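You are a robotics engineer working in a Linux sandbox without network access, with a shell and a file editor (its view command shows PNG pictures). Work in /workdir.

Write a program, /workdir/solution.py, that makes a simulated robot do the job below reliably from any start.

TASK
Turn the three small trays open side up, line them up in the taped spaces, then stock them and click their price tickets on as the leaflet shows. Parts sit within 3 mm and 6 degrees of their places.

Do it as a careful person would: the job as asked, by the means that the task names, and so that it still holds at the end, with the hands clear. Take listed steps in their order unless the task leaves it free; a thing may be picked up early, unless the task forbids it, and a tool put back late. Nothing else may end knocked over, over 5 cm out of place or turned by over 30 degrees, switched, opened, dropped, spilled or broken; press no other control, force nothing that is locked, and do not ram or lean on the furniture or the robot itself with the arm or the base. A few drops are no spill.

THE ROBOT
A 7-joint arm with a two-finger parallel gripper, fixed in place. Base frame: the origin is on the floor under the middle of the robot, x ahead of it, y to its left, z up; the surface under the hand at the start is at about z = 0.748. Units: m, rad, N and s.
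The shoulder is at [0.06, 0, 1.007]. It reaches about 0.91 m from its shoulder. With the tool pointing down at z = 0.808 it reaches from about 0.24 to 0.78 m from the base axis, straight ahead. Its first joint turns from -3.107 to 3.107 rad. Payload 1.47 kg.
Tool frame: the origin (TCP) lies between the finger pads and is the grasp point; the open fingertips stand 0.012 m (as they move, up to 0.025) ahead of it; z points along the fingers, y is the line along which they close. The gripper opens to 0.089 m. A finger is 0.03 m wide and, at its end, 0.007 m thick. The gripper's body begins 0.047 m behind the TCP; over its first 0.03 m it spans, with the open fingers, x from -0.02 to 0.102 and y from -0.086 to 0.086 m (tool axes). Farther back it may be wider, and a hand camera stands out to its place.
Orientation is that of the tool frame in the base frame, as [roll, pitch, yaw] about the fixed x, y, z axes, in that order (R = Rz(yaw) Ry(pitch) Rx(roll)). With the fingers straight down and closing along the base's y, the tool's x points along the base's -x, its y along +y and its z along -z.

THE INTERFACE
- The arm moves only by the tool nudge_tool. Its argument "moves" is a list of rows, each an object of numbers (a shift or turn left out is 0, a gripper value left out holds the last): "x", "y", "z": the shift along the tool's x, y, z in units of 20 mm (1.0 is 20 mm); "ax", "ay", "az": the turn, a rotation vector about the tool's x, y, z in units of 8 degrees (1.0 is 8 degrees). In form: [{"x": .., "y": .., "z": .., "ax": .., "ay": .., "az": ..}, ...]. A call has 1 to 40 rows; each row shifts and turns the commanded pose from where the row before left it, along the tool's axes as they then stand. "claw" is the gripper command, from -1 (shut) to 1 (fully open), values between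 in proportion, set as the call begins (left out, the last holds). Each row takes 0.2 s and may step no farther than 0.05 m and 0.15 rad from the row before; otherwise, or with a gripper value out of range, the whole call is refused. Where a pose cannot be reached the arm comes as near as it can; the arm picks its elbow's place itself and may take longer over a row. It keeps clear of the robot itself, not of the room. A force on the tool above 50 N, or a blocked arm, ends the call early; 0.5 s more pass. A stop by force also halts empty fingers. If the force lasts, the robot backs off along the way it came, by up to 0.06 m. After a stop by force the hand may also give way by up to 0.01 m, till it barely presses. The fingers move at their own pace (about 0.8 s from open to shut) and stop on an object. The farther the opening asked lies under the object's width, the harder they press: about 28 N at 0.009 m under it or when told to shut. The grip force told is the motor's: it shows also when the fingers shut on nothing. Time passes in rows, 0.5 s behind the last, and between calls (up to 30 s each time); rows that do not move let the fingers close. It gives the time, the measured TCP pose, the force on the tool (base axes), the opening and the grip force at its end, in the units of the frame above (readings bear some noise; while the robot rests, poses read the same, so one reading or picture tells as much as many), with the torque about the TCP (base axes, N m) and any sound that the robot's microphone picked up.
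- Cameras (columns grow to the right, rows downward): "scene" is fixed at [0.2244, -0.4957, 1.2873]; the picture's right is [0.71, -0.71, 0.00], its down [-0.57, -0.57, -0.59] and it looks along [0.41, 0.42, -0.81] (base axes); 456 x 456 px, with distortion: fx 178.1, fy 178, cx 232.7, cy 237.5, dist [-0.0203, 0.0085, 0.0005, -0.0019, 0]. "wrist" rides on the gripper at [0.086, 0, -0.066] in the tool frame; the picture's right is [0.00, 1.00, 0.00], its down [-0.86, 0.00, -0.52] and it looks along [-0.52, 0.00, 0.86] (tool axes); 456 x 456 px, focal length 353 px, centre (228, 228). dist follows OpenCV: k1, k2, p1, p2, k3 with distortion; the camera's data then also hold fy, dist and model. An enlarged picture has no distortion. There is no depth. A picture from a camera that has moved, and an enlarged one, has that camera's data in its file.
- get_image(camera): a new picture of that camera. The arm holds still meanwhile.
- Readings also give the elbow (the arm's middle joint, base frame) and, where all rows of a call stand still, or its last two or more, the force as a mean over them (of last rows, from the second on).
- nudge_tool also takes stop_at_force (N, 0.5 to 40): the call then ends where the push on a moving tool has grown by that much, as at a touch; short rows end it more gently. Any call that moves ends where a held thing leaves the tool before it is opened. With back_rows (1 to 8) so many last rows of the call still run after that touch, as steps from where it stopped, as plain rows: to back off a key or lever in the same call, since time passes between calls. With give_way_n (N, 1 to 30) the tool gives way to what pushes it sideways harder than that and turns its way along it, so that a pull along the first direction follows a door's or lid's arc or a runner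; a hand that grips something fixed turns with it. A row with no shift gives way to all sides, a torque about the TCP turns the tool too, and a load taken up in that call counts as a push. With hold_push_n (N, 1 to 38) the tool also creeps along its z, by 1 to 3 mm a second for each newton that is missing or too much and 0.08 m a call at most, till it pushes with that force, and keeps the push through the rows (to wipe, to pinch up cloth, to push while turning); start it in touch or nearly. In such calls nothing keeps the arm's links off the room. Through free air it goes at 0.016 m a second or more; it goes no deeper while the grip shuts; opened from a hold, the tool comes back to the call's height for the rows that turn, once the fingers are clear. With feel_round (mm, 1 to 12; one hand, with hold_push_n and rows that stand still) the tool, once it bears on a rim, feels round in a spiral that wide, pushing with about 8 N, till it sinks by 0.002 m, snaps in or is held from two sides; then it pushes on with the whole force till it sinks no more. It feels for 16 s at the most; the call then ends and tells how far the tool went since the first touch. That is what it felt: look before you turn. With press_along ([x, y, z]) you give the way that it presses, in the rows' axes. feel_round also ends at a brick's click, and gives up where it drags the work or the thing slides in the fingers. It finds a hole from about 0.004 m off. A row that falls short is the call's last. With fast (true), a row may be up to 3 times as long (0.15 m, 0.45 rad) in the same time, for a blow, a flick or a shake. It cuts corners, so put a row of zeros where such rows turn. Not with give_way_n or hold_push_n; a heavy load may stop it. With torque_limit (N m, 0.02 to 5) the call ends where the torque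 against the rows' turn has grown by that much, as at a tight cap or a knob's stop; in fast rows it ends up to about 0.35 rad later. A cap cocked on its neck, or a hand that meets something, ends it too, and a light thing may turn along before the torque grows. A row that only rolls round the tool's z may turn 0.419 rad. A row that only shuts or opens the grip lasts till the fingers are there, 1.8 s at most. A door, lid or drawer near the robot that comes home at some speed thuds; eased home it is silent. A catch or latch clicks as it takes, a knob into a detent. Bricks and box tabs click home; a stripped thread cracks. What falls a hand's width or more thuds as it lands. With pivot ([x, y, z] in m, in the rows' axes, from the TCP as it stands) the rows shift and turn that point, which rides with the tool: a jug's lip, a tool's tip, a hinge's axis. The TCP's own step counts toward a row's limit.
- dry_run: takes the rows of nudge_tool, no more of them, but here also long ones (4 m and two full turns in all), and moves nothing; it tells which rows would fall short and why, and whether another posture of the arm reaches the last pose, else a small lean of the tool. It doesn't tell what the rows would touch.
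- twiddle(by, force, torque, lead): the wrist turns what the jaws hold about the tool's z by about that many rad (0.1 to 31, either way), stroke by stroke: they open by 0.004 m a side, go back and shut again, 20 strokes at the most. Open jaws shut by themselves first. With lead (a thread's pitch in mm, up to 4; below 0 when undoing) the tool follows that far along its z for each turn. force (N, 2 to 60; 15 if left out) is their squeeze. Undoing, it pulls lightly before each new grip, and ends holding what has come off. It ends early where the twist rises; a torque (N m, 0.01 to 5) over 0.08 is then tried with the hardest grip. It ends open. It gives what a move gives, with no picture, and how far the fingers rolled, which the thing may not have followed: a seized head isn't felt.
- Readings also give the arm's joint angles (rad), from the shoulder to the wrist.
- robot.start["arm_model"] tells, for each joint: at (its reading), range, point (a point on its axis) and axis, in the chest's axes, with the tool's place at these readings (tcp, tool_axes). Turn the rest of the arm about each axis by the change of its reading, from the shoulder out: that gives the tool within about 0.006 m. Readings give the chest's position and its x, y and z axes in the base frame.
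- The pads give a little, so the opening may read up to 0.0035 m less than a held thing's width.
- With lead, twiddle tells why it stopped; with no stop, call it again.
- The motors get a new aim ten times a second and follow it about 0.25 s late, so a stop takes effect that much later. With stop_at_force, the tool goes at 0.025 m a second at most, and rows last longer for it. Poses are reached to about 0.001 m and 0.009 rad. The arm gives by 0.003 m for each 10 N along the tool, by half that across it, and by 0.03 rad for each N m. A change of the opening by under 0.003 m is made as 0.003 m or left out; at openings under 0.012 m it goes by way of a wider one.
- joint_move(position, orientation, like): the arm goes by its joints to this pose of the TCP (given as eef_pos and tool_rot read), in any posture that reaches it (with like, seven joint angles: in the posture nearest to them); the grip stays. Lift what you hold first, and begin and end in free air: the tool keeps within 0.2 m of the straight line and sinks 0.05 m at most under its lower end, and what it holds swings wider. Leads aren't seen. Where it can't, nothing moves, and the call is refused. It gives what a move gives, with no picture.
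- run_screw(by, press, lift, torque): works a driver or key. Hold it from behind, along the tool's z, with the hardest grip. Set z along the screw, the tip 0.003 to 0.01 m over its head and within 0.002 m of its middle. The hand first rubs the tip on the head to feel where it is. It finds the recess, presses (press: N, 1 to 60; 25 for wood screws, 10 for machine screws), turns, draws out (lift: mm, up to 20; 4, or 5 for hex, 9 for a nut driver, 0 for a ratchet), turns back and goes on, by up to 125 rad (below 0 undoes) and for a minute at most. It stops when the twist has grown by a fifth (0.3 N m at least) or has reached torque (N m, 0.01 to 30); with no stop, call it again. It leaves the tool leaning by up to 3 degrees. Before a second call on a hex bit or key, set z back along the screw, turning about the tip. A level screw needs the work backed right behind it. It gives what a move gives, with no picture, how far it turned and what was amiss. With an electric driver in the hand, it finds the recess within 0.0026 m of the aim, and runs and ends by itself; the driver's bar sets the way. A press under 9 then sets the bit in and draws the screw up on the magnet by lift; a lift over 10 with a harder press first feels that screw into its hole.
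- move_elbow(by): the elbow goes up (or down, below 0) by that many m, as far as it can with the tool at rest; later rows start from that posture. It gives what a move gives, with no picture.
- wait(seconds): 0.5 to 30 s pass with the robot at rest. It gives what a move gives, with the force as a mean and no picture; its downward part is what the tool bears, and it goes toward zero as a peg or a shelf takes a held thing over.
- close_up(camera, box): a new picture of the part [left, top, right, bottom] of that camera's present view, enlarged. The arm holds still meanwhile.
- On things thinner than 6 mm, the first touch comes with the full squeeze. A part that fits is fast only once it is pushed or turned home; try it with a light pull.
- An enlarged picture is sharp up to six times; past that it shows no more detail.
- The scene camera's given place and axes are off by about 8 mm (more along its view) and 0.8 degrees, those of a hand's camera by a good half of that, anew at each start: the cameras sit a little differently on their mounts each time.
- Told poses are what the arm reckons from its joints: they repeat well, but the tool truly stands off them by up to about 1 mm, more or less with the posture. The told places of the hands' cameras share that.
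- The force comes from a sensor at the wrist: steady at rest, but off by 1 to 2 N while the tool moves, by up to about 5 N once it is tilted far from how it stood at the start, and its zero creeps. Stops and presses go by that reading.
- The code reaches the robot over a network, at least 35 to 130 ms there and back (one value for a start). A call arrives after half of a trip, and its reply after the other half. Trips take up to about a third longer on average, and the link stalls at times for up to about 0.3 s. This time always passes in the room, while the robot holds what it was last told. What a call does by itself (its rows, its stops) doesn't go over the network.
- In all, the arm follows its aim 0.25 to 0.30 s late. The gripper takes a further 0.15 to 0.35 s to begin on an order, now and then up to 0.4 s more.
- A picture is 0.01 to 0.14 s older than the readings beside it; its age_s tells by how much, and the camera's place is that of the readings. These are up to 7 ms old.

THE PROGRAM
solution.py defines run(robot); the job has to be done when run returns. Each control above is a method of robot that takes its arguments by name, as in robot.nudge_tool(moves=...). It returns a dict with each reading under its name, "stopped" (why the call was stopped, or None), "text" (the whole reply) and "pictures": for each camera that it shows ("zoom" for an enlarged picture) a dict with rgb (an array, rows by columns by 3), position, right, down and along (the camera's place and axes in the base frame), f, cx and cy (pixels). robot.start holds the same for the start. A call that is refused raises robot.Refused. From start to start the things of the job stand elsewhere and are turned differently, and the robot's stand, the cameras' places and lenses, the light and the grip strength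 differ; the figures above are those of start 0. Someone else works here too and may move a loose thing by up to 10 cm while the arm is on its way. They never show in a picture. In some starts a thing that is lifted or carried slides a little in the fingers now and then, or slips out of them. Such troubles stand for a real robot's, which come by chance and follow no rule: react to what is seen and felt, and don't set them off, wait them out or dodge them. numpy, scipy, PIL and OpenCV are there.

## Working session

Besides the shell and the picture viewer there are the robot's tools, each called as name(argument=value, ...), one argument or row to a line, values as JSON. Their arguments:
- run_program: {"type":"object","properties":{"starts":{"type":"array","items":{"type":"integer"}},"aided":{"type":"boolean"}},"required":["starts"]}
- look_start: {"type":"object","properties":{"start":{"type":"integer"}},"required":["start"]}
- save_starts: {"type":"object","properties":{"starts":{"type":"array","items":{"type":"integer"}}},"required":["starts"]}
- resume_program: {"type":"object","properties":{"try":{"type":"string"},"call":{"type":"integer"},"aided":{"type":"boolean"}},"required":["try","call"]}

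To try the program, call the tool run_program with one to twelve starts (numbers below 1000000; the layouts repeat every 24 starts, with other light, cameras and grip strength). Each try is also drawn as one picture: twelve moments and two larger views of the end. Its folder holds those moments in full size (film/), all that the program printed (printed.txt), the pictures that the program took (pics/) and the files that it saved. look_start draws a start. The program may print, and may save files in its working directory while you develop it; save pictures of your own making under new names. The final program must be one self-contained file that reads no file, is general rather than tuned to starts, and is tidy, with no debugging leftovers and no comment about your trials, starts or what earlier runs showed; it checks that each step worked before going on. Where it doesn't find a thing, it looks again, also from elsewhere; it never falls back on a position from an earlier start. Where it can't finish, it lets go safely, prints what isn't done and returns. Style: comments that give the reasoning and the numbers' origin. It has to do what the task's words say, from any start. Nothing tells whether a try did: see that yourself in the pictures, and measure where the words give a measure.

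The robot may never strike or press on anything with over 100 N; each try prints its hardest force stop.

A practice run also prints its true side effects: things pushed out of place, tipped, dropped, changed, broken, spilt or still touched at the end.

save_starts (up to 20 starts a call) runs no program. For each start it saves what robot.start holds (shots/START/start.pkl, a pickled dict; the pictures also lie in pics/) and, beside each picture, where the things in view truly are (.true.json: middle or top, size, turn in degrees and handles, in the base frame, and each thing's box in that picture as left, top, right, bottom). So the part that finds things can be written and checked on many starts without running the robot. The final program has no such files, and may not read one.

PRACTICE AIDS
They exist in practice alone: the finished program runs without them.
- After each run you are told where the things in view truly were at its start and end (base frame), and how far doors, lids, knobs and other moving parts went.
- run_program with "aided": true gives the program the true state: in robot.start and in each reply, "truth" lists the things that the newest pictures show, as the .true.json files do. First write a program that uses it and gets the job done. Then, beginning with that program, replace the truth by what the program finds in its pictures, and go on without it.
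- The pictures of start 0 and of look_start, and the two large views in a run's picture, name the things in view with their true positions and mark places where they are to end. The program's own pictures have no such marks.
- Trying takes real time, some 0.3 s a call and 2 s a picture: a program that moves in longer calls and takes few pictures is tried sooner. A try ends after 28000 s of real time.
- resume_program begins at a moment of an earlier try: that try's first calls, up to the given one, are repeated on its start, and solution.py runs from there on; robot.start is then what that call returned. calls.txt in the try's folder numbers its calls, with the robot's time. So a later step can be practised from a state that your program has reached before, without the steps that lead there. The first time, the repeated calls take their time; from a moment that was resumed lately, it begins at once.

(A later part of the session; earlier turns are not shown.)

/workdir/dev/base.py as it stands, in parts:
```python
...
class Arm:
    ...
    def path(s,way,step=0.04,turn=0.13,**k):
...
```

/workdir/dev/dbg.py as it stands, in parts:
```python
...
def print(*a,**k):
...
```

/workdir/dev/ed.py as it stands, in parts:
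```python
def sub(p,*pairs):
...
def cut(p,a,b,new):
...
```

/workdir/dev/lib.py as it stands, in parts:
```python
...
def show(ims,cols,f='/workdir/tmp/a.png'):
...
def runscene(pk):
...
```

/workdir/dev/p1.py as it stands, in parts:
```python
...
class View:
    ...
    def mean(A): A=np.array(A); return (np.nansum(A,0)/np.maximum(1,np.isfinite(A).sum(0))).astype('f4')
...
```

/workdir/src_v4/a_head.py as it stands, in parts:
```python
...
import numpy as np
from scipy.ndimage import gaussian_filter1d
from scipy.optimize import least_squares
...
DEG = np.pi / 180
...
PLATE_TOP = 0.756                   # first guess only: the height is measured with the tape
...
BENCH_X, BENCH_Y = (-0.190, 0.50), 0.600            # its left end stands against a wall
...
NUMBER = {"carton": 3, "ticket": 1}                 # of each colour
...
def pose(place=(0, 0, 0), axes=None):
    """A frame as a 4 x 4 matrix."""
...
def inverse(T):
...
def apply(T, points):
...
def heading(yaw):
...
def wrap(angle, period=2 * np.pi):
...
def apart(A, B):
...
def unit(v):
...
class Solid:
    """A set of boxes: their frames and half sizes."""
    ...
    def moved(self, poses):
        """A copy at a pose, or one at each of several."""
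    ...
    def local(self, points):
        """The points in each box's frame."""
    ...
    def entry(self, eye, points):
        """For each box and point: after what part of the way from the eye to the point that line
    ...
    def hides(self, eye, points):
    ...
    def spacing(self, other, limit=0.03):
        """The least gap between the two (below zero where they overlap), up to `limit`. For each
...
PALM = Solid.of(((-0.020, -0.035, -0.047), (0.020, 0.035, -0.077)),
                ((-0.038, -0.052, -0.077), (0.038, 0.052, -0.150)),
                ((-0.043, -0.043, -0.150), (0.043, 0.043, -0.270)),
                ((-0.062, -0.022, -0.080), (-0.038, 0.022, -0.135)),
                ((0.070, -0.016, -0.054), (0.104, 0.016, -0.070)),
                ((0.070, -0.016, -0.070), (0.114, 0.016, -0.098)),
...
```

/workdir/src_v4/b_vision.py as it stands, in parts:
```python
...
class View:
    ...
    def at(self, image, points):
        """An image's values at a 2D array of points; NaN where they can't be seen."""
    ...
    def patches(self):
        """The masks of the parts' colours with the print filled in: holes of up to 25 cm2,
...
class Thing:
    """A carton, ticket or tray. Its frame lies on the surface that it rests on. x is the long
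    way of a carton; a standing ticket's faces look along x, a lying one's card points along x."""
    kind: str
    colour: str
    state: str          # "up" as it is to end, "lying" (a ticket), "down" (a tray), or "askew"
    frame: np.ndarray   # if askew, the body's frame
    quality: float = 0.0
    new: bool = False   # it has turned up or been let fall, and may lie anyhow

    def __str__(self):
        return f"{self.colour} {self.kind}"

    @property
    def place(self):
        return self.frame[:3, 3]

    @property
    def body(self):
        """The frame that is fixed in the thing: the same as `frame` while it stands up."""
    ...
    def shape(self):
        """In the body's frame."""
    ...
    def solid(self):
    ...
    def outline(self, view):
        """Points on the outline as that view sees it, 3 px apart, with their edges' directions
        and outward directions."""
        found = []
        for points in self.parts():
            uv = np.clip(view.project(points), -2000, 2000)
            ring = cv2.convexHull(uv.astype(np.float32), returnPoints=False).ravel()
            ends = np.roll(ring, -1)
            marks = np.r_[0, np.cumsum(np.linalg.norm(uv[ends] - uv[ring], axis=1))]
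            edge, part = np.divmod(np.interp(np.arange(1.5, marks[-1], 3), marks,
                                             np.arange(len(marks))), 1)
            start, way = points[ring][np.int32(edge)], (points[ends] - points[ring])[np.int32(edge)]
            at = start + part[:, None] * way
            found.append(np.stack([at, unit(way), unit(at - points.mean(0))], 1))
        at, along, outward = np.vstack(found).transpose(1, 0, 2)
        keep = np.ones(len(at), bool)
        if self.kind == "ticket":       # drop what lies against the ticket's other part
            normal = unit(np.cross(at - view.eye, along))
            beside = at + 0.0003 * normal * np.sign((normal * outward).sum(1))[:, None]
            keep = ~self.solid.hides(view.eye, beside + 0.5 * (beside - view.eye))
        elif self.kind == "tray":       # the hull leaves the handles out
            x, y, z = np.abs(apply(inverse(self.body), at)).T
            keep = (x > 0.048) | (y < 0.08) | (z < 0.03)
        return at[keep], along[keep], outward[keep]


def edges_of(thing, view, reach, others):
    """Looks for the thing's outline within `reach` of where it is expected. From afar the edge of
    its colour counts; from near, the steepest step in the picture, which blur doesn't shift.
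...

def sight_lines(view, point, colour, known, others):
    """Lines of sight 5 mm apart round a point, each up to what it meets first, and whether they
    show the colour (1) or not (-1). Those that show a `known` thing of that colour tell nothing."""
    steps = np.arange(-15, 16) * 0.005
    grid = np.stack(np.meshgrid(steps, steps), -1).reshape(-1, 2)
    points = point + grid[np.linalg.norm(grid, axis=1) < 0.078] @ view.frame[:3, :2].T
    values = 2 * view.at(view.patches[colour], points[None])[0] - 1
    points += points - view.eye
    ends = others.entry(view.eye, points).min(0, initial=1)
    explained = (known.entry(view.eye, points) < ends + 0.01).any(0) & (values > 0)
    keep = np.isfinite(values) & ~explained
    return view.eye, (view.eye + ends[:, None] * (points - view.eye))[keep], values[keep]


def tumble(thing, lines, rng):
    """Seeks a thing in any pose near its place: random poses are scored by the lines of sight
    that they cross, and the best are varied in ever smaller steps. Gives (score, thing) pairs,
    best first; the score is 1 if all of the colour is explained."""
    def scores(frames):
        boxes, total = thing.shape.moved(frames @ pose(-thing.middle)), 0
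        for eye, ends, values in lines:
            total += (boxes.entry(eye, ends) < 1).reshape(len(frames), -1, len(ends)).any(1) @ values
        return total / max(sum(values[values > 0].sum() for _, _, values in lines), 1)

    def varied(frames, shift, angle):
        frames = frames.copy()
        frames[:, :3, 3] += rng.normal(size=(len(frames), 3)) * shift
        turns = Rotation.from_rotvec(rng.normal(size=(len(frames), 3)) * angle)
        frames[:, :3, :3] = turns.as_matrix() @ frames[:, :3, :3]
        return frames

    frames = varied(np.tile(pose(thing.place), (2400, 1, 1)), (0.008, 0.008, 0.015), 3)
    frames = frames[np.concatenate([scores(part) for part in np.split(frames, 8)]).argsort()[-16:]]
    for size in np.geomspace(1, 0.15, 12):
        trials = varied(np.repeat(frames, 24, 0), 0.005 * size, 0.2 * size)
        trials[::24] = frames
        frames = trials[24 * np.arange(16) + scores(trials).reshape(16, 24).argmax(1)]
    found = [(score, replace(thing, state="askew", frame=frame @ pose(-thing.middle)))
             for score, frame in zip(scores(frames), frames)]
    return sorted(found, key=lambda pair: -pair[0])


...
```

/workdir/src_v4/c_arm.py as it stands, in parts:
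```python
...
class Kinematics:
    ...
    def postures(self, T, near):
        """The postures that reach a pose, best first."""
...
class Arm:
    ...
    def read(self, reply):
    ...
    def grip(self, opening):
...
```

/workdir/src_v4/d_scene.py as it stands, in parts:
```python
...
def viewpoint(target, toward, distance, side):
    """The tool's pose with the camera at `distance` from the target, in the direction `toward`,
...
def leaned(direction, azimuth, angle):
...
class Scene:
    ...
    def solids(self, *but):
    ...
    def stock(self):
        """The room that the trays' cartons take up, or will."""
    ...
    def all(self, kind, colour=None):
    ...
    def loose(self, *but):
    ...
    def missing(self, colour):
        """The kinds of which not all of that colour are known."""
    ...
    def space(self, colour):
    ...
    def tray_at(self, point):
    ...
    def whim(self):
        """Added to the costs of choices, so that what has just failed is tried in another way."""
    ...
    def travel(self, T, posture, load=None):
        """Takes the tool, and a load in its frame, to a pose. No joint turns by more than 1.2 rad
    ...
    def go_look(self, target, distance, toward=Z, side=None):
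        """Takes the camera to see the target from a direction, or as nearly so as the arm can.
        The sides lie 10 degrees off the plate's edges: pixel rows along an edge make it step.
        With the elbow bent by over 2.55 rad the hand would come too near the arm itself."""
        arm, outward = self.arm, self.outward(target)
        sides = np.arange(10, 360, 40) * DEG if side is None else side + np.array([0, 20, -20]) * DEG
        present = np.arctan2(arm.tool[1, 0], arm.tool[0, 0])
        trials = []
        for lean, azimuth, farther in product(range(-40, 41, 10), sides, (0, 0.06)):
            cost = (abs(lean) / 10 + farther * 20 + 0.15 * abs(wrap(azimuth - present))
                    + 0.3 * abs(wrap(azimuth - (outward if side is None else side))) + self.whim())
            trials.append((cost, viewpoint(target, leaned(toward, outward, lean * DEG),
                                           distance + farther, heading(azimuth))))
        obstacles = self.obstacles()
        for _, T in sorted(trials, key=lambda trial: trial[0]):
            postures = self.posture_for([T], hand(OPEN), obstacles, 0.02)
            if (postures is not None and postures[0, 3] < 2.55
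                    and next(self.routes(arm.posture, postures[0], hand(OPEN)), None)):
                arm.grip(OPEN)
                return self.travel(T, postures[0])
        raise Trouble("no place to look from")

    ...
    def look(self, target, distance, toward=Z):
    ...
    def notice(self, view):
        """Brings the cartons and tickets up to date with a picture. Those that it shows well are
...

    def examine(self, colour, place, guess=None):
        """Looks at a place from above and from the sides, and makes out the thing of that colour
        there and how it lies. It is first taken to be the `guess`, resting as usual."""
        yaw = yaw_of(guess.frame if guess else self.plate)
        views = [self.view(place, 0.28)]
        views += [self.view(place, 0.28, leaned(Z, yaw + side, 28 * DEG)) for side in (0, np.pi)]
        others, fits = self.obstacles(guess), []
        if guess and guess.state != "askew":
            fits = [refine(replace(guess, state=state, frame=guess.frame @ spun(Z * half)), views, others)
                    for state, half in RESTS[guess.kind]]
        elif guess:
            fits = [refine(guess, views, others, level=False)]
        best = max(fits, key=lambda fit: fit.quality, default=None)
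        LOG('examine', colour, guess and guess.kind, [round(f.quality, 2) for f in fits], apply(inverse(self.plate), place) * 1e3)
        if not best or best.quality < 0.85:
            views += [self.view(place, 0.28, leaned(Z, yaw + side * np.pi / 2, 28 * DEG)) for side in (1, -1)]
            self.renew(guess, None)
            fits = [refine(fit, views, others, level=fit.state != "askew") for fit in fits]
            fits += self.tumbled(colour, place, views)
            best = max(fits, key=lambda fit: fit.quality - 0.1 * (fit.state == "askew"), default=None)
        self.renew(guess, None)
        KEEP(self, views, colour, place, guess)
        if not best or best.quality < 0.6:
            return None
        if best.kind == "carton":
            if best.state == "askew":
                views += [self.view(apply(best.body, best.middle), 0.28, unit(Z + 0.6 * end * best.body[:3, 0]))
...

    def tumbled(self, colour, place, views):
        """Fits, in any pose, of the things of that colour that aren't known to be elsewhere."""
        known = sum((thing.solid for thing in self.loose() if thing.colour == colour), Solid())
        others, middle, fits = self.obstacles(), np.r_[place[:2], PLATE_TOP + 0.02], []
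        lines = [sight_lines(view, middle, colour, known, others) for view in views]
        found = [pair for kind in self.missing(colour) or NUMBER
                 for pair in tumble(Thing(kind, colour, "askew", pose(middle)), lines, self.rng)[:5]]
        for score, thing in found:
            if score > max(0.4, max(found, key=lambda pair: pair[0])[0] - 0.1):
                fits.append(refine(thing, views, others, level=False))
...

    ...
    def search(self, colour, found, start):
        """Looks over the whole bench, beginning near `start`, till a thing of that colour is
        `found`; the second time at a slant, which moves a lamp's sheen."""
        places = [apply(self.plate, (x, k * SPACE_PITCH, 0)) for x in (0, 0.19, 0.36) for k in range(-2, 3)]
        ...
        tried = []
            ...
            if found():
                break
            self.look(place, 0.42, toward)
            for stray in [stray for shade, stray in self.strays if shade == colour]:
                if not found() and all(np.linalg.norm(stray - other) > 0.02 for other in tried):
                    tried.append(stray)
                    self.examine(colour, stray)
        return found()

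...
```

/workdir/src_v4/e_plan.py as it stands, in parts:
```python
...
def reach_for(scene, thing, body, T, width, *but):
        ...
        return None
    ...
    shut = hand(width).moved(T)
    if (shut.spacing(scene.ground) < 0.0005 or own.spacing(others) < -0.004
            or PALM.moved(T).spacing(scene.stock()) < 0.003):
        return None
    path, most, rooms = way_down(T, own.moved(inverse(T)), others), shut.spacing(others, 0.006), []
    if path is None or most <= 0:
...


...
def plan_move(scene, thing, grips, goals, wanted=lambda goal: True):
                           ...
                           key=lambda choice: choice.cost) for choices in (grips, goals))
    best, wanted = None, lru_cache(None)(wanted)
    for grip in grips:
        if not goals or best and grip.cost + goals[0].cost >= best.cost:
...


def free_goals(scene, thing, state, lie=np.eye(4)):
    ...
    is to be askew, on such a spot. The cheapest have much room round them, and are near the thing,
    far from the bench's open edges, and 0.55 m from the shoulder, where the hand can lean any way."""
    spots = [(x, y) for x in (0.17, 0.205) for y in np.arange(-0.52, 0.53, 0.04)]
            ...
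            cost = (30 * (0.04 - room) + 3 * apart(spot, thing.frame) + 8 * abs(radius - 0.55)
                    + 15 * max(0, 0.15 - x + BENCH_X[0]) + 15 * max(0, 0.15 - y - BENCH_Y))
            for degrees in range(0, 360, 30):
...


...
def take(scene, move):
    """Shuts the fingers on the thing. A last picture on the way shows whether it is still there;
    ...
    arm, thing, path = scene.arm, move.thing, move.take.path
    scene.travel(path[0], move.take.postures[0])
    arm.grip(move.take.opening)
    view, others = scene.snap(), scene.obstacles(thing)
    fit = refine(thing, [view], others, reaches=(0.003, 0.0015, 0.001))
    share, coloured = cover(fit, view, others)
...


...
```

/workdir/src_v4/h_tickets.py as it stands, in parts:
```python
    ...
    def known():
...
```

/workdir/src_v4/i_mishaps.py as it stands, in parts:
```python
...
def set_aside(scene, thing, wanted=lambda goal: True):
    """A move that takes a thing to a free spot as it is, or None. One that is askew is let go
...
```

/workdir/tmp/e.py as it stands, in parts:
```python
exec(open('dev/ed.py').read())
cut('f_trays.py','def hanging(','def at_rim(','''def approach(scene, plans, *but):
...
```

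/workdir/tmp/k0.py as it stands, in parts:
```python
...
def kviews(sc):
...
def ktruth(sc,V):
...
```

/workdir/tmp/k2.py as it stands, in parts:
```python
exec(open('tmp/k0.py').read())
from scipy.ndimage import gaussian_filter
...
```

```bash
cd /workdir && cat dev/ed.py && cat > tmp/e1.py <<'E'
exec(open('dev/ed.py').read())
sub('src/a_head.py','from scipy.ndimage import gaussian_filter1d','from scipy.ndimage import gaussian_filter, gaussian_filter1d')
sub('src/b_vision.py','''    new: bool = False   # it has turned up or been let fall, and may lie anyhow
''','''    new: bool = False   # it has turned up, or been touched or let fall, and may lie anyhow
    among: Solid = Solid()      # things of its own colour, against which its outline doesn't show
''',
'''        keep = np.ones(len(at), bool)
        if self.kind == "ticket":       # drop what lies against the ticket's other part
            normal = unit(np.cross(at - view.eye, along))
            beside = at + 0.0003 * normal * np.sign((normal * outward).sum(1))[:, None]
            keep = ~self.solid.hides(view.eye, beside + 0.5 * (beside - view.eye))
        elif self.kind == "tray":       # the hull leaves the handles out
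            x, y, z = np.abs(apply(inverse(self.body), at)).T
            keep = (x > 0.048) | (y < 0.08) | (z < 0.03)
''','''        if self.kind == "tray":         # the hull leaves the handles out
            x, y, z = np.abs(apply(inverse(self.body), at)).T
            keep = (x > 0.048) | (y < 0.08) | (z < 0.03)
        else:                           # a ticket's foot and card also lie against each other
            normal = unit(np.cross(at - view.eye, along))
            beside = at + 0.0003 * normal * np.sign((normal * outward).sum(1))[:, None]
            keep = ~(self.solid + self.among).hides(view.eye, beside + 0.5 * (beside - view.eye))
''')
cut('src/b_vision.py','def sight_lines(','def tumble(','''def sight_lines(view, points, colour, known, others):
    """Lines of sight through points: after how many times the point's distance each meets
    something, and whether it shows the colour (1) or not (-1). One that shows a `known` thing of
    that colour tells nothing (0)."""
    values = np.nan_to_num(2 * view.at(view.patches[colour], points[None])[0] - 1)
    beyond = 2 * points - view.eye
    ends = others.entry(view.eye, beyond).min(0, initial=1)
    explained = (known.entry(view.eye, beyond) < ends + 0.01).any(0) & (values > 0)
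    return 2 * ends, np.where(explained, 0, values)


def thickest(views, place, reach, *sought):
    """The middle of the largest lump within `reach` of a place, and up to 0.11 over the bench,
    that several views show in the colour; each that shows another there counts twice against it."""
    across, up = np.arange(-reach, reach + 0.001, 0.007), np.arange(-0.01, 0.11, 0.007)
    grid = np.stack(np.meshgrid(place[0] + across, place[1] + across, PLATE_TOP + up), -1)
    points, votes = grid.reshape(-1, 3), -1
    for view in views:
        ends, values = sight_lines(view, points, *sought)
        votes += (ends > 1) * np.minimum(values, 2 * values)
    return points[gaussian_filter(np.maximum(votes, 0).reshape(grid.shape[:3]), 2, mode="constant").argmax()]


def fan(view, point, *sought):
    """Lines of sight 5 mm apart round a point: their start, their ends and what they show."""
    steps = np.arange(-15, 16) * 0.005
    grid = np.stack(np.meshgrid(steps, steps), -1).reshape(-1, 2)
    points = point + grid[np.linalg.norm(grid, axis=1) < 0.078] @ view.frame[:3, :2].T
    ends, values = sight_lines(view, points, *sought)
    return view.eye, (view.eye + ends[:, None] * (points - view.eye))[values != 0], values[values != 0]


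''')
sub('src/d_scene.py','''    def examine(self, colour, place, guess=None):
        """Looks at a place from above and from the sides, and makes out the thing of that colour
        there and how it lies. It is first taken to be the `guess`, resting as usual."""''','''    def examine(self, colour, place, guess=None, reach=0.028):
        """Looks at a place from above and from the sides, and makes out the thing of that colour
        within `reach` and how it lies. It is first taken to be the `guess`, resting as usual."""''',
'fits += self.tumbled(colour, place, views)','fits += self.tumbled(colour, place, reach, views)',
'''    def tumbled(self, colour, place, views):''','''    def tumbled(self, colour, place, reach, views):''',
'''        others, middle, fits = self.obstacles(), np.r_[place[:2], PLATE_TOP + 0.02], []
        lines = [sight_lines(view, middle, colour, known, others) for view in views]
        found = [pair for kind in self.missing(colour) or NUMBER
                 for pair in tumble(Thing(kind, colour, "askew", pose(middle)), lines, self.rng)[:5]]
''','''        others, fits = self.obstacles(), []
        middle = thickest(views, place, reach, colour, known, others)
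        lines = [fan(view, middle, colour, known, others) for view in views]
        found = [pair for kind in self.missing(colour) or NUMBER for pair in
                 tumble(Thing(kind, colour, "askew", pose(middle), among=known), lines, self.rng)[:5]]
''',
'''        `found`; the second time at a slant, which moves a lamp's sheen."""''','''        `found`; the second time at a slant, which moves a lamp's sheen. On cartons of its own
        colour a thing doesn't show from above, so their tray is examined from the sides."""''',
'''            self.look(place, 0.42, toward)
            for stray in''','''            self.look(place, 0.42, toward)
            tray = self.tray_at(place)
            if not found() and tray and any(self.tray_at(carton.place) is tray for carton in self.all("carton", colour)):
                self.examine(colour, place + 0.04 * Z, reach=0.13)
            for stray in''',
'''        for lean, azimuth, farther in product(range(-40, 41, 10), sides, (0, 0.06)):
            cost = (abs(lean) / 10 + farther * 20 + 0.15 * abs(wrap(azimuth - present))
                    + 0.3 * abs(wrap(azimuth - (outward if side is None else side))) + self.whim())
            trials.append((cost, viewpoint(target, leaned(toward, outward, lean * DEG),
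                                           distance + farther, heading(azimuth))))
        obstacles = self.obstacles()
        for _, T in sorted(trials, key=lambda trial: trial[0]):
''','''        for lean, azimuth, farther in product(range(-40, 41, 10), sides, (0, 0.06)):
            cost = (abs(lean) / 10 + farther * 20 + 0.15 * abs(wrap(azimuth - present))
                    + 0.3 * abs(wrap(azimuth - (outward if side is None else side))) + self.whim())
            trials.append((cost, lean * DEG, distance + farther, heading(azimuth)))
        trials.sort(key=lambda trial: trial[0])
        obstacles = self.obstacles()
        for steeper, (_, lean, *rest) in product((0, 1, 10), trials):
            T = viewpoint(target, leaned(unit(toward + steeper * Z), outward, lean), *rest)
''')
sub('src/e_plan.py','''    if (shut.spacing(scene.ground) < 0.0005 or own.spacing(others) < -0.004
            or PALM.moved(T).spacing(scene.stock()) < 0.003):
        return None
''','''    if shut.spacing(scene.ground) < 0.0005 or PALM.moved(T).spacing(scene.stock()) < 0.003:
        return None
''',
'''    best, wanted = None, lru_cache(None)(wanted)
''','''    others = scene.walls + scene.solids(thing)
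    goals = [goal for goal in goals if thing.shape.moved(goal.body).spacing(others, 0) > -0.004]
    best, wanted = None, lru_cache(None)(wanted)
''',
'''far from the bench's open edges, and''','''far from the bench's edges and ends, and''',
'15 * max(0, 0.15 - y - BENCH_Y))','15 * max(0, 0.15 + abs(y) - BENCH_Y))',
'''    scene.travel(path[0], move.take.postures[0])
    arm.grip(move.take.opening)
''','''    scene.travel(path[0], move.take.postures[0])
    arm.grip(move.take.opening)
    thing.new = True
''')
E
python tmp/e1.py && python --version && cat > tmp/k4.py <<'E'
exec(open('tmp/k0.py').read())
def err(th,t):
    c=apply(th.body,th.middle); 
    tl=np.arccos(th.body[2,2])/DEG; yw=wrap(np.arctan2(th.body[1,1],th.body[0,1])-t['yaw']*DEG,np.pi)/DEG
    return np.r_[np.linalg.norm(c-t['centre'])*1e3,tl-t['tilt'],yw].round(0)
for f in sorted(glob.glob(f'runs/054_start*/k*{sys.argv[1]}.pkl')):
    sc=runscene(f); V=kviews(sc); c=sc.d['colour']; sc.surveyed=True
    t=ktruth(sc,V) if 'drop' in sc.d else None
    sc.things=[x for x in sc.things if not (x.kind=='ticket' and x.colour==c)]
    W=[v for v in V if v.tag[0] in (0,30)]; W=[W[i] for i in (0,1,3,2,4)]+[W[0]]*4; it=iter(W)
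    sc.view=lambda *a: next(it)
    old=[x.frame for x in sc.all('carton',c)]
    t0=time.time(); sc.notice(V[0])
    after=[(x.kind[0],round(x.quality,2),round(min(apart(x.frame,o) for o in old)*1e3,1)) for x in sc.loose() if x.colour==c]
    b=sc.all('ticket',c)
    if b: b=sc.examine(c,b[0].place,b[0])
    else: b=sc.examine(c,sc.space(c)[:3,3]+0.04*Z,reach=0.13)
    m=None
    if b and b.state=='askew': m=set_aside(sc,b)
    print(f[9:],str(after).replace('np.float64',''),b and (b.kind,b.state,round(b.quality,2),err(b,t) if t else ''),m and round(m.cost,1),round(time.time()-t0,1),flush=True)
E
(python tmp/k4.py 0 > tmp/k30.txt 2>&1 &  python tmp/k4.py n > tmp/k48.txt 2>&1; wait); cat tmp/k30.txt tmp/k48.txt
```

```text
def sub(p,*pairs):
    p='/workdir/src/'+p if '/' not in p else p
    s=open(p).read()
    for a,b in zip(pairs[::2],pairs[1::2]):
        assert s.count(a)==1,(p,a,s.count(a))
        s=s.replace(a,b)
    open(p,'w').write(s)
def cut(p,a,b,new):
    p='/workdir/src/'+p if '/' not in p else p
    s=open(p).read(); i=s.index(a); j=s.index(b,i) if b else len(s)
    open(p,'w').write(s[:i]+new+s[j:])
Python 3.13.15
start0/kblue0.pkl [('c', 1.0, (0.5)), ('c', 1.0, (0.5)), ('c', 1.0, (0.6))] ('ticket', 'askew', 0.97, array([1., 0., 0.])) 1.2 5.2
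start0/kgreen0.pkl [('c', 1.0, (0.1)), ('c', 0.86, (0.4)), ('c', 1.0, (0.3))] ('ticket', 'askew', 0.95, array([ 1.,  0., -0.])) 0.9 5.8
start0/kyellow0.pkl [('c', 1.0, (0.5)), ('c', 1.0, (0.4)), ('c', 0.99, (5.2))] ('ticket', 'askew', 0.95, array([ 1.,  0., -0.])) 2.9 11.1
start10/kblue0.pkl [('c', 0.94, (0.9)), ('c', 0.92, (1.1)), ('c', 1.0, (0.9))] ('ticket', 'askew', 0.96, array([ 1.,  0., -0.])) 0.9 7.1
start10/kgreen0.pkl [('c', 0.97, (0.2)), ('c', 0.98, (0.2)), ('c', 0.91, (0.2))] None None 2.0
start10/kyellow0.pkl [('c', 0.88, (0.4)), ('c', 1.0, (0.4)), ('c', 0.85, (0.4))] None None 2.1
start13/kblue0.pkl [('c', 1.0, (0.8)), ('c', 0.92, (0.7)), ('c', 1.0, (0.6))] None None 2.6
start13/kgreen0.pkl [('c', 0.99, (1.0)), ('c', 0.89, (0.9)), ('c', 0.99, (0.7))] ('ticket', 'askew', 0.92, array([ 0.,  0., -0.])) 1.2 8.0
start13/kyellow0.pkl [('c', 0.85, (0.0)), ('c', 1.0, (0.0)), ('c', 0.92, (0.2))] ('ticket', 'askew', 0.9, array([2., 1., 0.])) 1.1 16.9
start14/kblue0.pkl [('c', 1.0, (0.9)), ('c', 0.85, (1.1)), ('c', 0.98, (0.7))] ('ticket', 'askew', 0.9, array([ 1.,  0., -1.])) 0.9 8.2
start14/kgreen0.pkl [('c', 0.92, (0.2)), ('c', 0.99, (0.3)), ('c', 0.98, (0.5))] ('ticket', 'askew', 0.92, array([ 1., -1.,  0.])) 0.8 6.6
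start14/kyellow0.pkl [('c', 0.9, (0.4)), ('c', 1.0, (0.4)), ('c', 0.97, (0.4))] ('ticket', 'askew', 0.99, array([ 1.,  0., -0.])) 0.8 6.1
start15/kblue0.pkl [('c', 0.99, (0.0)), ('c', 1.0, (0.2)), ('c', 0.93, (0.1))] ('ticket', 'askew', 0.89, array([ 2.,  1., -0.])) 1.1 7.1
start15/kgreen0.pkl [('c', 0.87, (0.5)), ('c', 0.99, (0.5)), ('c', 0.95, (0.6))] ('ticket', 'askew', 0.93, array([ 1.,  0., -0.])) 1.0 8.4
start15/kyellow0.pkl [('c', 1.0, (0.6)), ('c', 1.0, (0.8)), ('c', 0.75, (0.9))] ('ticket', 'askew', 0.95, array([1., 0., 1.])) 1.0 13.6
start17/kblue0.pkl [('c', 0.98, (0.4)), ('c', 1.0, (0.6)), ('c', 0.93, (0.7))] ('ticket', 'askew', 0.91, array([ 1., -0., -1.])) 1.5 13.2
start17/kgreen0.pkl [('c', 0.94, (0.2)), ('c', 0.88, (0.2)), ('c', 0.97, (0.2))] ('ticket', 'askew', 0.95, array([ 1.,  0., -1.])) 1.4 14.6
start17/kyellow0.pkl [('c', 1.0, (0.6)), ('c', 0.94, (0.6)), ('c', 1.0, (0.6))] ('ticket', 'askew', 0.79, array([1., 0., 0.])) 0.9 7.5
start19/kblue0.pkl [('c', 0.94, (0.3)), ('c', 1.0, (0.1)), ('c', 0.97, (0.1))] ('ticket', 'askew', 0.96, array([ 1.,  0., -1.])) 1.2 12.2
start19/kgreen0.pkl [('c', 1.0, (0.5)), ('c', 0.98, (0.5)), ('c', 0.75, (0.2))] ('ticket', 'askew', 0.94, array([1., 1., 0.])) None 3.4
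start19/kyellow0.pkl [('c', 0.88, (1.0)), ('c', 0.93, (0.9)), ('c', 0.99, (0.9))] ('ticket', 'askew', 0.97, array([ 1.,  0., -0.])) 1.1 13.4
start2/kblue0.pkl [('c', 0.91, (1.2)), ('c', 0.99, (1.0)), ('c', 1.0, (1.1))] ('ticket', 'askew', 0.94, array([1., 0., 1.])) 0.8 7.9
start2/kgreen0.pkl [('c', 1.0, (0.3)), ('c', 1.0, (0.4)), ('c', 0.67, (4.3))] ('ticket', 'askew', 0.92, array([ 1., -1.,  0.])) 3.2 3.4
start2/kyellow0.pkl [('c', 1.0, (0.0)), ('c', 0.91, (0.1)), ('c', 0.98, (0.2))] ('ticket', 'askew', 0.98, array([1., 0., 0.])) 1.1 15.2
start3/kblue0.pkl [('c', 0.93, (0.5)), ('c', 0.87, (0.3)), ('c', 0.99, (0.5))] ('ticket', 'askew', 0.96, array([ 1.,  0., -0.])) 1.3 13.9
start3/kgreen0.pkl [('c', 0.9, (0.1)), ('c', 0.99, (0.2)), ('c', 1.0, (0.0))] ('ticket', 'askew', 0.94, array([ 1.,  1., -0.])) 1.2 13.1
start3/kyellow0.pkl [('c', 0.93, (0.2)), ('c', 1.0, (0.2)), ('c', 1.0, (0.1))] ('ticket', 'askew', 0.97, array([1., 0., 1.])) 1.1 10.6
start4/kblue0.pkl [('c', 0.98, (0.9)), ('c', 0.89, (0.8)), ('c', 0.94, (0.6))] ('ticket', 'askew', 0.98, array([1., 0., 0.])) 1.0 9.1
start4/kgreen0.pkl [('c', 1.0, (0.7)), ('c', 0.99, (0.7)), ('c', 0.68, (1.2))] ('ticket', 'askew', 0.94, array([ 1., -0.,  0.])) 1.2 8.3
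start4/kyellow0.pkl [('c', 1.0, (1.0)), ('c', 1.0, (0.9)), ('c', 0.6, (0.0))] ('ticket', 'up', 0.93, array([ 1.,  0., -1.])) None 2.3
start5/kblue0.pkl [('c', 0.9, (0.4)), ('c', 0.98, (0.2)), ('c', 0.85, (0.2))] None None 2.6
start5/kgreen0.pkl [('c', 0.99, (0.3)), ('c', 0.94, (0.4)), ('c', 0.91, (0.3))] ('ticket', 'askew', 0.94, array([ 2.,  0., -0.])) 1.0 11.3
start9/kblue0.pkl [('c', 0.93, (0.3)), ('c', 0.98, (0.6)), ('c', 1.0, (0.6)), ('t', 0.9, (126.5))] ('ticket', 'lying', 0.97, array([ 1.,  0., -1.])) None 0.4
start9/kgreen0.pkl [('c', 0.99, (0.1)), ('c', 0.99, (0.1)), ('c', 0.69, (0.2))] ('ticket', 'askew', 0.9, array([ 1.,  0., -0.])) 5.5 3.8
start9/kyellow0.pkl [('c', 1.0, (1.0)), ('c', 1.0, (1.0)), ('c', 0.9, (1.1))] ('ticket', 'askew', 0.91, array([ 1.,  0., -0.])) 1.1 11.4
start0/kbluen.pkl [('c', 1.0, (0.7)), ('c', 0.99, (0.7)), ('c', 0.99, (0.7))] None None 2.7
start0/kgreenn.pkl [('c', 1.0, (0.2)), ('c', 0.98, (0.5)), ('c', 1.0, (0.3))] None None 1.7
start0/kyellown.pkl [('c', 1.0, (0.5)), ('c', 1.0, (0.5)), ('c', 1.0, (0.4))] None None 1.2
start10/kbluen.pkl [('c', 0.98, (0.7)), ('c', 0.99, (0.8)), ('c', 0.99, (0.7)), ('t', 0.89, (183.7))] ('ticket', 'lying', 0.91, '') None 2.4
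start10/kgreenn.pkl [('c', 1.0, (0.1)), ('c', 0.98, (0.2)), ('c', 0.98, (0.2))] None None 1.5
start10/kyellown.pkl [('c', 1.0, (0.4)), ('c', 1.0, (0.4)), ('c', 1.0, (0.5))] None None 1.8
start13/kbluen.pkl [('c', 1.0, (1.0)), ('c', 0.99, (1.0)), ('c', 1.0, (0.8))] ('ticket', 'lying', 0.93, '') None 2.7
start13/kgreenn.pkl [('c', 1.0, (0.1)), ('c', 0.98, (0.2)), ('c', 0.96, (0.3))] None None 1.5
start13/kyellown.pkl [('c', 1.0, (1.5)), ('c', 1.0, (1.4)), ('c', 1.0, (1.3))] None None 1.5
start14/kbluen.pkl [('c', 1.0, (0.5)), ('c', 0.99, (0.6)), ('c', 1.0, (0.5)), ('t', 1.0, (170.1))] ('ticket', 'lying', 0.97, '') None 0.4
start14/kgreenn.pkl [('c', 1.0, (0.1)), ('c', 0.99, (0.2)), ('c', 0.98, (0.2))] None None 2.0
start14/kyellown.pkl [('c', 1.0, (0.8)), ('c', 0.99, (0.9)), ('c', 1.0, (0.7))] ('ticket', 'lying', 0.98, '') None 3.1
start15/kbluen.pkl [('c', 0.97, (0.7)), ('c', 0.99, (0.7)), ('c', 1.0, (0.8))] None None 2.3
start15/kgreenn.pkl [('c', 1.0, (0.3)), ('c', 1.0, (0.3)), ('c', 0.99, (0.3))] None None 1.4
start15/kyellown.pkl [('c', 1.0, (0.5)), ('c', 0.99, (0.6)), ('c', 1.0, (0.6))] None None 1.4
start17/kbluen.pkl [('c', 1.0, (0.1)), ('c', 1.0, (0.1)), ('c', 0.98, (0.1))] None None 2.0
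start17/kgreenn.pkl [('c', 1.0, (0.1)), ('c', 0.98, (0.0)), ('c', 0.98, (0.1))] None None 1.5
start17/kyellown.pkl [('c', 1.0, (0.1)), ('c', 1.0, (0.0)), ('c', 0.99, (0.1))] None None 2.3
start19/kbluen.pkl [('c', 1.0, (0.1)), ('c', 0.99, (0.2)), ('c', 1.0, (0.3))] None None 2.3
start19/kgreenn.pkl [('c', 1.0, (0.5)), ('c', 0.97, (0.5)), ('c', 0.98, (0.5))] None None 1.8
start19/kyellown.pkl [('c', 1.0, (0.9)), ('c', 1.0, (0.9)), ('c', 1.0, (0.9))] None None 1.5
start2/kbluen.pkl [('c', 0.98, (1.1)), ('c', 0.99, (0.9)), ('c', 1.0, (0.8))] None None 1.8
start2/kgreenn.pkl [('c', 0.97, (0.3)), ('c', 0.99, (0.2)), ('c', 1.0, (0.3))] None None 1.4
start2/kyellown.pkl [('c', 1.0, (1.4)), ('c', 1.0, (1.5)), ('c', 1.0, (1.4))] None None 1.8
start3/kbluen.pkl [('c', 1.0, (0.3)), ('c', 1.0, (0.3)), ('c', 1.0, (0.4))] None None 2.1
start3/kgreenn.pkl [('c', 1.0, (0.2)), ('c', 0.99, (0.1)), ('c', 1.0, (0.2))] None None 1.5
start3/kyellown.pkl [('c', 1.0, (0.2)), ('c', 1.0, (0.2)), ('c', 1.0, (0.1))] None None 2.3
start4/kbluen.pkl [('c', 0.97, (0.8)), ('c', 0.98, (0.7)), ('c', 0.99, (0.5))] None None 2.3
start4/kgreenn.pkl [('c', 1.0, (0.2)), ('c', 0.97, (0.1)), ('c', 0.98, (0.2))] None None 1.8
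start4/kyellown.pkl [('c', 1.0, (0.4)), ('c', 1.0, (0.4)), ('c', 1.0, (0.4))] None None 1.3
start5/kbluen.pkl [('c', 1.0, (0.4)), ('c', 1.0, (0.5)), ('c', 0.99, (0.5))] None None 1.9
start5/kgreenn.pkl [('c', 1.0, (0.4)), ('c', 0.96, (0.5)), ('c', 0.97, (0.3))] None None 1.4
start5/kyellown.pkl [('c', 1.0, (0.2)), ('c', 1.0, (0.3)), ('c', 0.98, (0.2))] None None 1.4
start9/kbluen.pkl [('c', 0.9, (0.5)), ('c', 1.0, (0.3)), ('c', 0.99, (0.3))] None None 2.0
start9/kgreenn.pkl [('c', 0.98, (0.3)), ('c', 1.0, (0.3)), ('c', 1.0, (0.4))] None None 1.5
start9/kyellown.pkl [('c', 1.0, (0.8)), ('c', 1.0, (0.9)), ('c', 1.0, (0.9))] None None 2.3
```

```bash
cd /workdir && cat > tmp/k5.py <<'E'
exec(open('tmp/k0.py').read())
LOG=print
_t=thickest
def thickest(*a):
    p=_t(*a); print('thickest',(p-t['centre'])*1e3, apply(inverse(sc.space(c)),p)*1e3); return p
ims=[]
for f in ['start10/kgreen0','start10/kyellow0','start13/kblue0','start5/kblue0']:
    sc=runscene(f'runs/054_{f}.pkl'); V=kviews(sc); c=sc.d['colour']; sc.surveyed=True
    t=ktruth(sc,V)
    sc.things=[x for x in sc.things if not (x.kind=='ticket' and x.colour==c)]
    W=[v for v in V if v.tag[0] in (0,30)]; W=[W[i] for i in (0,1,3,2,4)]+[W[0]]*4; it=iter(W)
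    sc.view=lambda *a: next(it)
    sc.notice(V[0])
    b=sc.examine(c,sc.space(c)[:3,3]+0.04*Z,reach=0.13)
    for v in W[:5]:
        im=v.rgb*(0.45+0.55*v.patches[c][...,None]); ims.append(cv2.resize(np.clip(im,0,255).astype('u1'),(380,380)))
show(ims,5)
E
python tmp/k5.py
```

```text
examine green None [] [  0. 238.  40.]
thickest [-22.13  17.7  -14.  ] [-45.97 -25.05  52.52]
tumbled [('t', 0.69), ('t', 0.68), ('t', 0.68), ('t', 0.67), ('t', 0.56)] [0.66, 0.68, 0.69, 0.68]
examine yellow None [] [ 0.  0. 40.]
thickest [  2.63  -0.3  -29.  ] [16.98 24.02 52.52]
tumbled [('t', 0.55), ('t', 0.55), ('t', 0.54), ('t', 0.54), ('t', 0.54)] [0.72, 0.62, 0.68, 0.66, 0.64]
examine blue None [] [   0. -238.   40.]
thickest [ 15.92  18.42 -20.  ] [45.12 93.94 52.51]
tumbled [('t', 0.71), ('t', 0.7), ('t', 0.7), ('t', 0.69), ('t', 0.69)] [0.78, 0.78, 0.78, 0.77, 0.77]
examine blue None [] [   0. -238.   40.]
thickest [-20.     0.12  -3.  ] [-17.98 -25.01  53.68]
tumbled [('t', 0.55), ('t', 0.54), ('t', 0.53), ('t', 0.53), ('t', 0.52)] [0.57, 0.0, 0.73, 0.54, 0.63]
```

View /workdir/tmp/a.png

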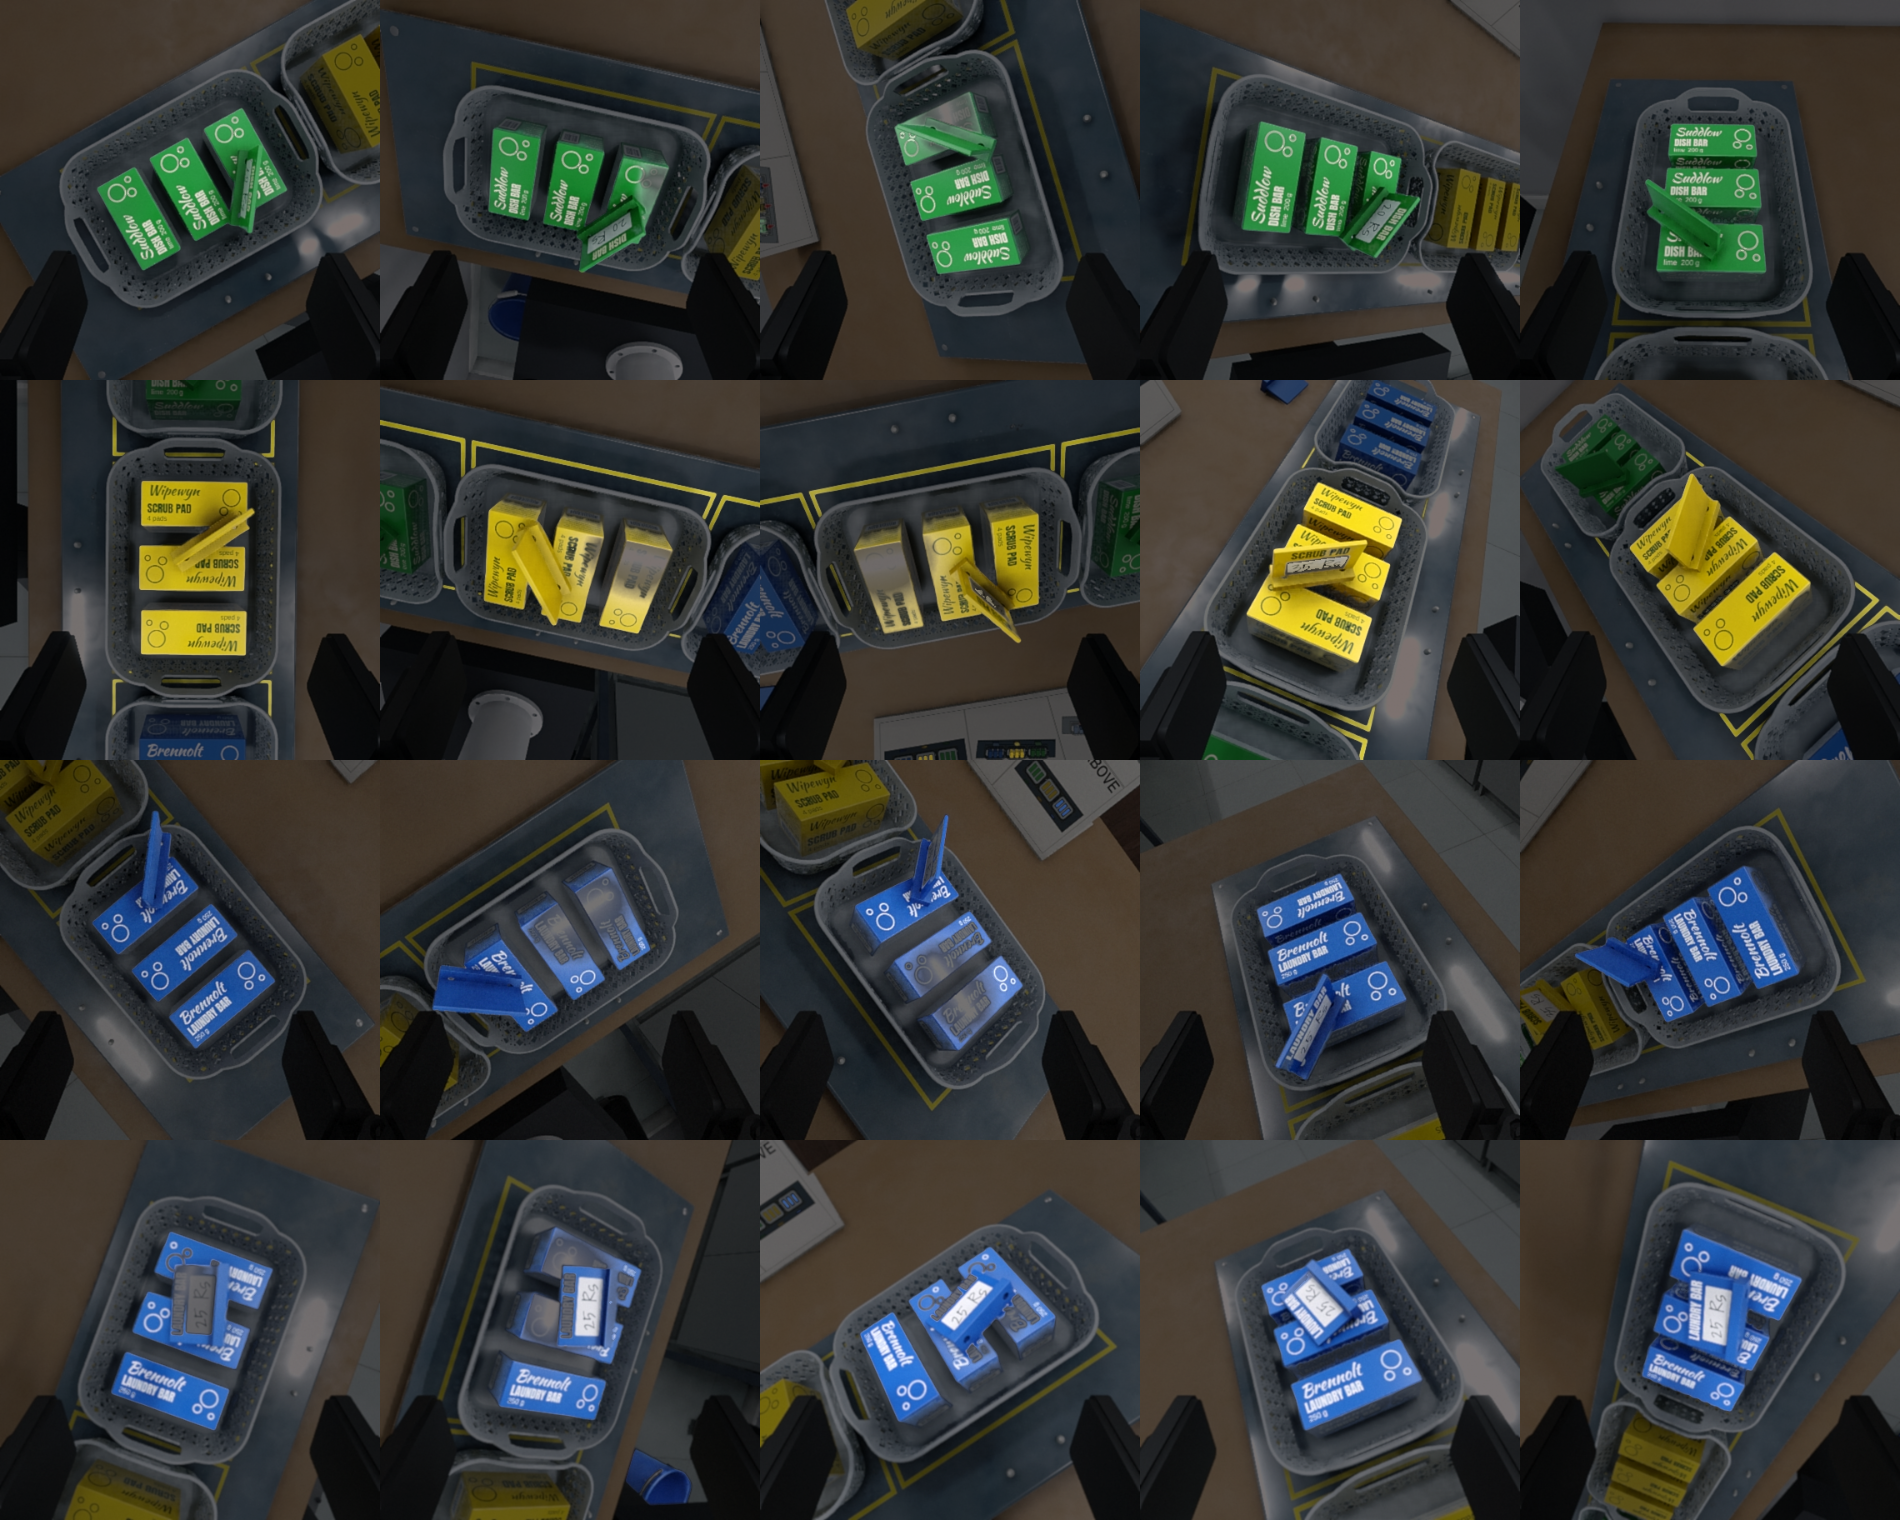

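```bash
cd /workdir && cat > tmp/k6.py <<'E'
exec(open('tmp/k0.py').read())
ZERO,PEN,SPREAD=float(sys.argv[1]),float(sys.argv[2]),float(sys.argv[3])
def sight_lines(view, points, colour, known, others):
    values = np.nan_to_num(2 * view.at(view.patches[colour], points[None])[0] - 1)
    beyond = 2 * points - view.eye
    ends = others.entry(view.eye, beyond).min(0, initial=1)
    explained = (known.entry(view.eye, beyond) < ends + 0.01).any(0)
    return 2 * ends, np.where(explained, ZERO*np.minimum(values,0), values)
def tumble(thing, lines, rng):
    others=OTH[0]
    probes=np.vstack([apply(T, Solid.SIGNS*half*0.7) for T,half in zip(thing.shape.frames,thing.shape.halves)])-thing.middle
    def scores(frames):
        boxes, total = thing.shape.moved(frames @ pose(-thing.middle)), 0
        for eye, ends, values in lines:
            total += (boxes.entry(eye, ends) < 1).reshape(len(frames), -1, len(ends)).any(1) @ values
        P=(probes@frames[:,:3,:3].transpose(0,2,1)+frames[:,None,:3,3]).reshape(-1,3)
        ins=(np.abs(others.local(P))<others.halves[:,None]-0.002).all(2).any(0).reshape(len(frames),-1).mean(1) if PEN else 0
        return total / max(sum(values[values > 0].sum() for _, _, values in lines), 1)-PEN*ins
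    def varied(frames, shift, angle):
        frames = frames.copy()
        frames[:, :3, 3] += rng.normal(size=(len(frames), 3)) * shift
        turns = Rotation.from_rotvec(rng.normal(size=(len(frames), 3)) * angle)
        frames[:, :3, :3] = turns.as_matrix() @ frames[:, :3, :3]
        return frames
    frames = varied(np.tile(pose(thing.place), (2400, 1, 1)), SPREAD, 3)
    frames = frames[np.concatenate([scores(part) for part in np.split(frames, 8)]).argsort()[-16:]]
    for size in np.geomspace(1, 0.15, 12):
        trials = varied(np.repeat(frames, 24, 0), 0.005 * size, 0.2 * size)
        trials[::24] = frames
        frames = trials[24 * np.arange(16) + scores(trials).reshape(16, 24).argmax(1)]
    found = [(score, replace(thing, state="askew", frame=frame @ pose(-thing.middle)))
             for score, frame in zip(scores(frames), frames)]
    return sorted(found, key=lambda pair: -pair[0])
OTH=[0]
bad=[];n=0;t0=time.time()
for f in sorted(glob.glob(f'runs/054_start*/k*0.pkl')):
    sc=runscene(f); V=kviews(sc); c=sc.d['colour']; sc.surveyed=True
    t=ktruth(sc,V)
    sc.things=[x for x in sc.things if not (x.kind=='ticket' and x.colour==c)]
    W=[v for v in V if v.tag[0] in (0,30)]
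    sc.notice(V[0]); sc.things=[x for x in sc.things if not (x.kind=='ticket' and x.colour==c)]; OTH[0]=sc.obstacles()
    for k in range(2):
        F=sc.tumbled(c,sc.space(c)[:3,3],0.13,W); b=max(F,key=lambda x:x.quality,default=None); n+=1
        e=b and np.linalg.norm(apply(b.body,b.middle)-t['centre'])*1e3
        if not b or e>3.5 or b.quality<0.6: bad.append((f[9:-4],b and (round(e),round(b.quality,2))))
print(sys.argv[1:],n,len(bad),bad,round((time.time()-t0)/n,1))
E
export OMP_NUM_THREADS=1; (python tmp/k6.py 1 1 0.013; python tmp/k6.py 0.3 1 0.013) > tmp/k30.txt 2>&1 &  (python tmp/k6.py 0 1 0.013; python tmp/k6.py 1 0 0.015) > tmp/k48.txt 2>&1; wait; cat tmp/k30.txt tmp/k48.txt
```

```text
['1', '1', '0.013'] 70 3 [('start10/kyellow0', None), ('start5/kblue0', None), ('start5/kblue0', None)] 2.7
['0.3', '1', '0.013'] 70 2 [('start5/kblue0', None), ('start5/kblue0', None)] 2.7
['0', '1', '0.013'] 70 2 [('start5/kblue0', None), ('start5/kblue0', None)] 2.6
['1', '0', '0.015'] 70 5 [('start10/kyellow0', None), ('start4/kyellow0', None), ('start4/kyellow0', None), ('start5/kblue0', None), ('start5/kblue0', None)] 2.6
```

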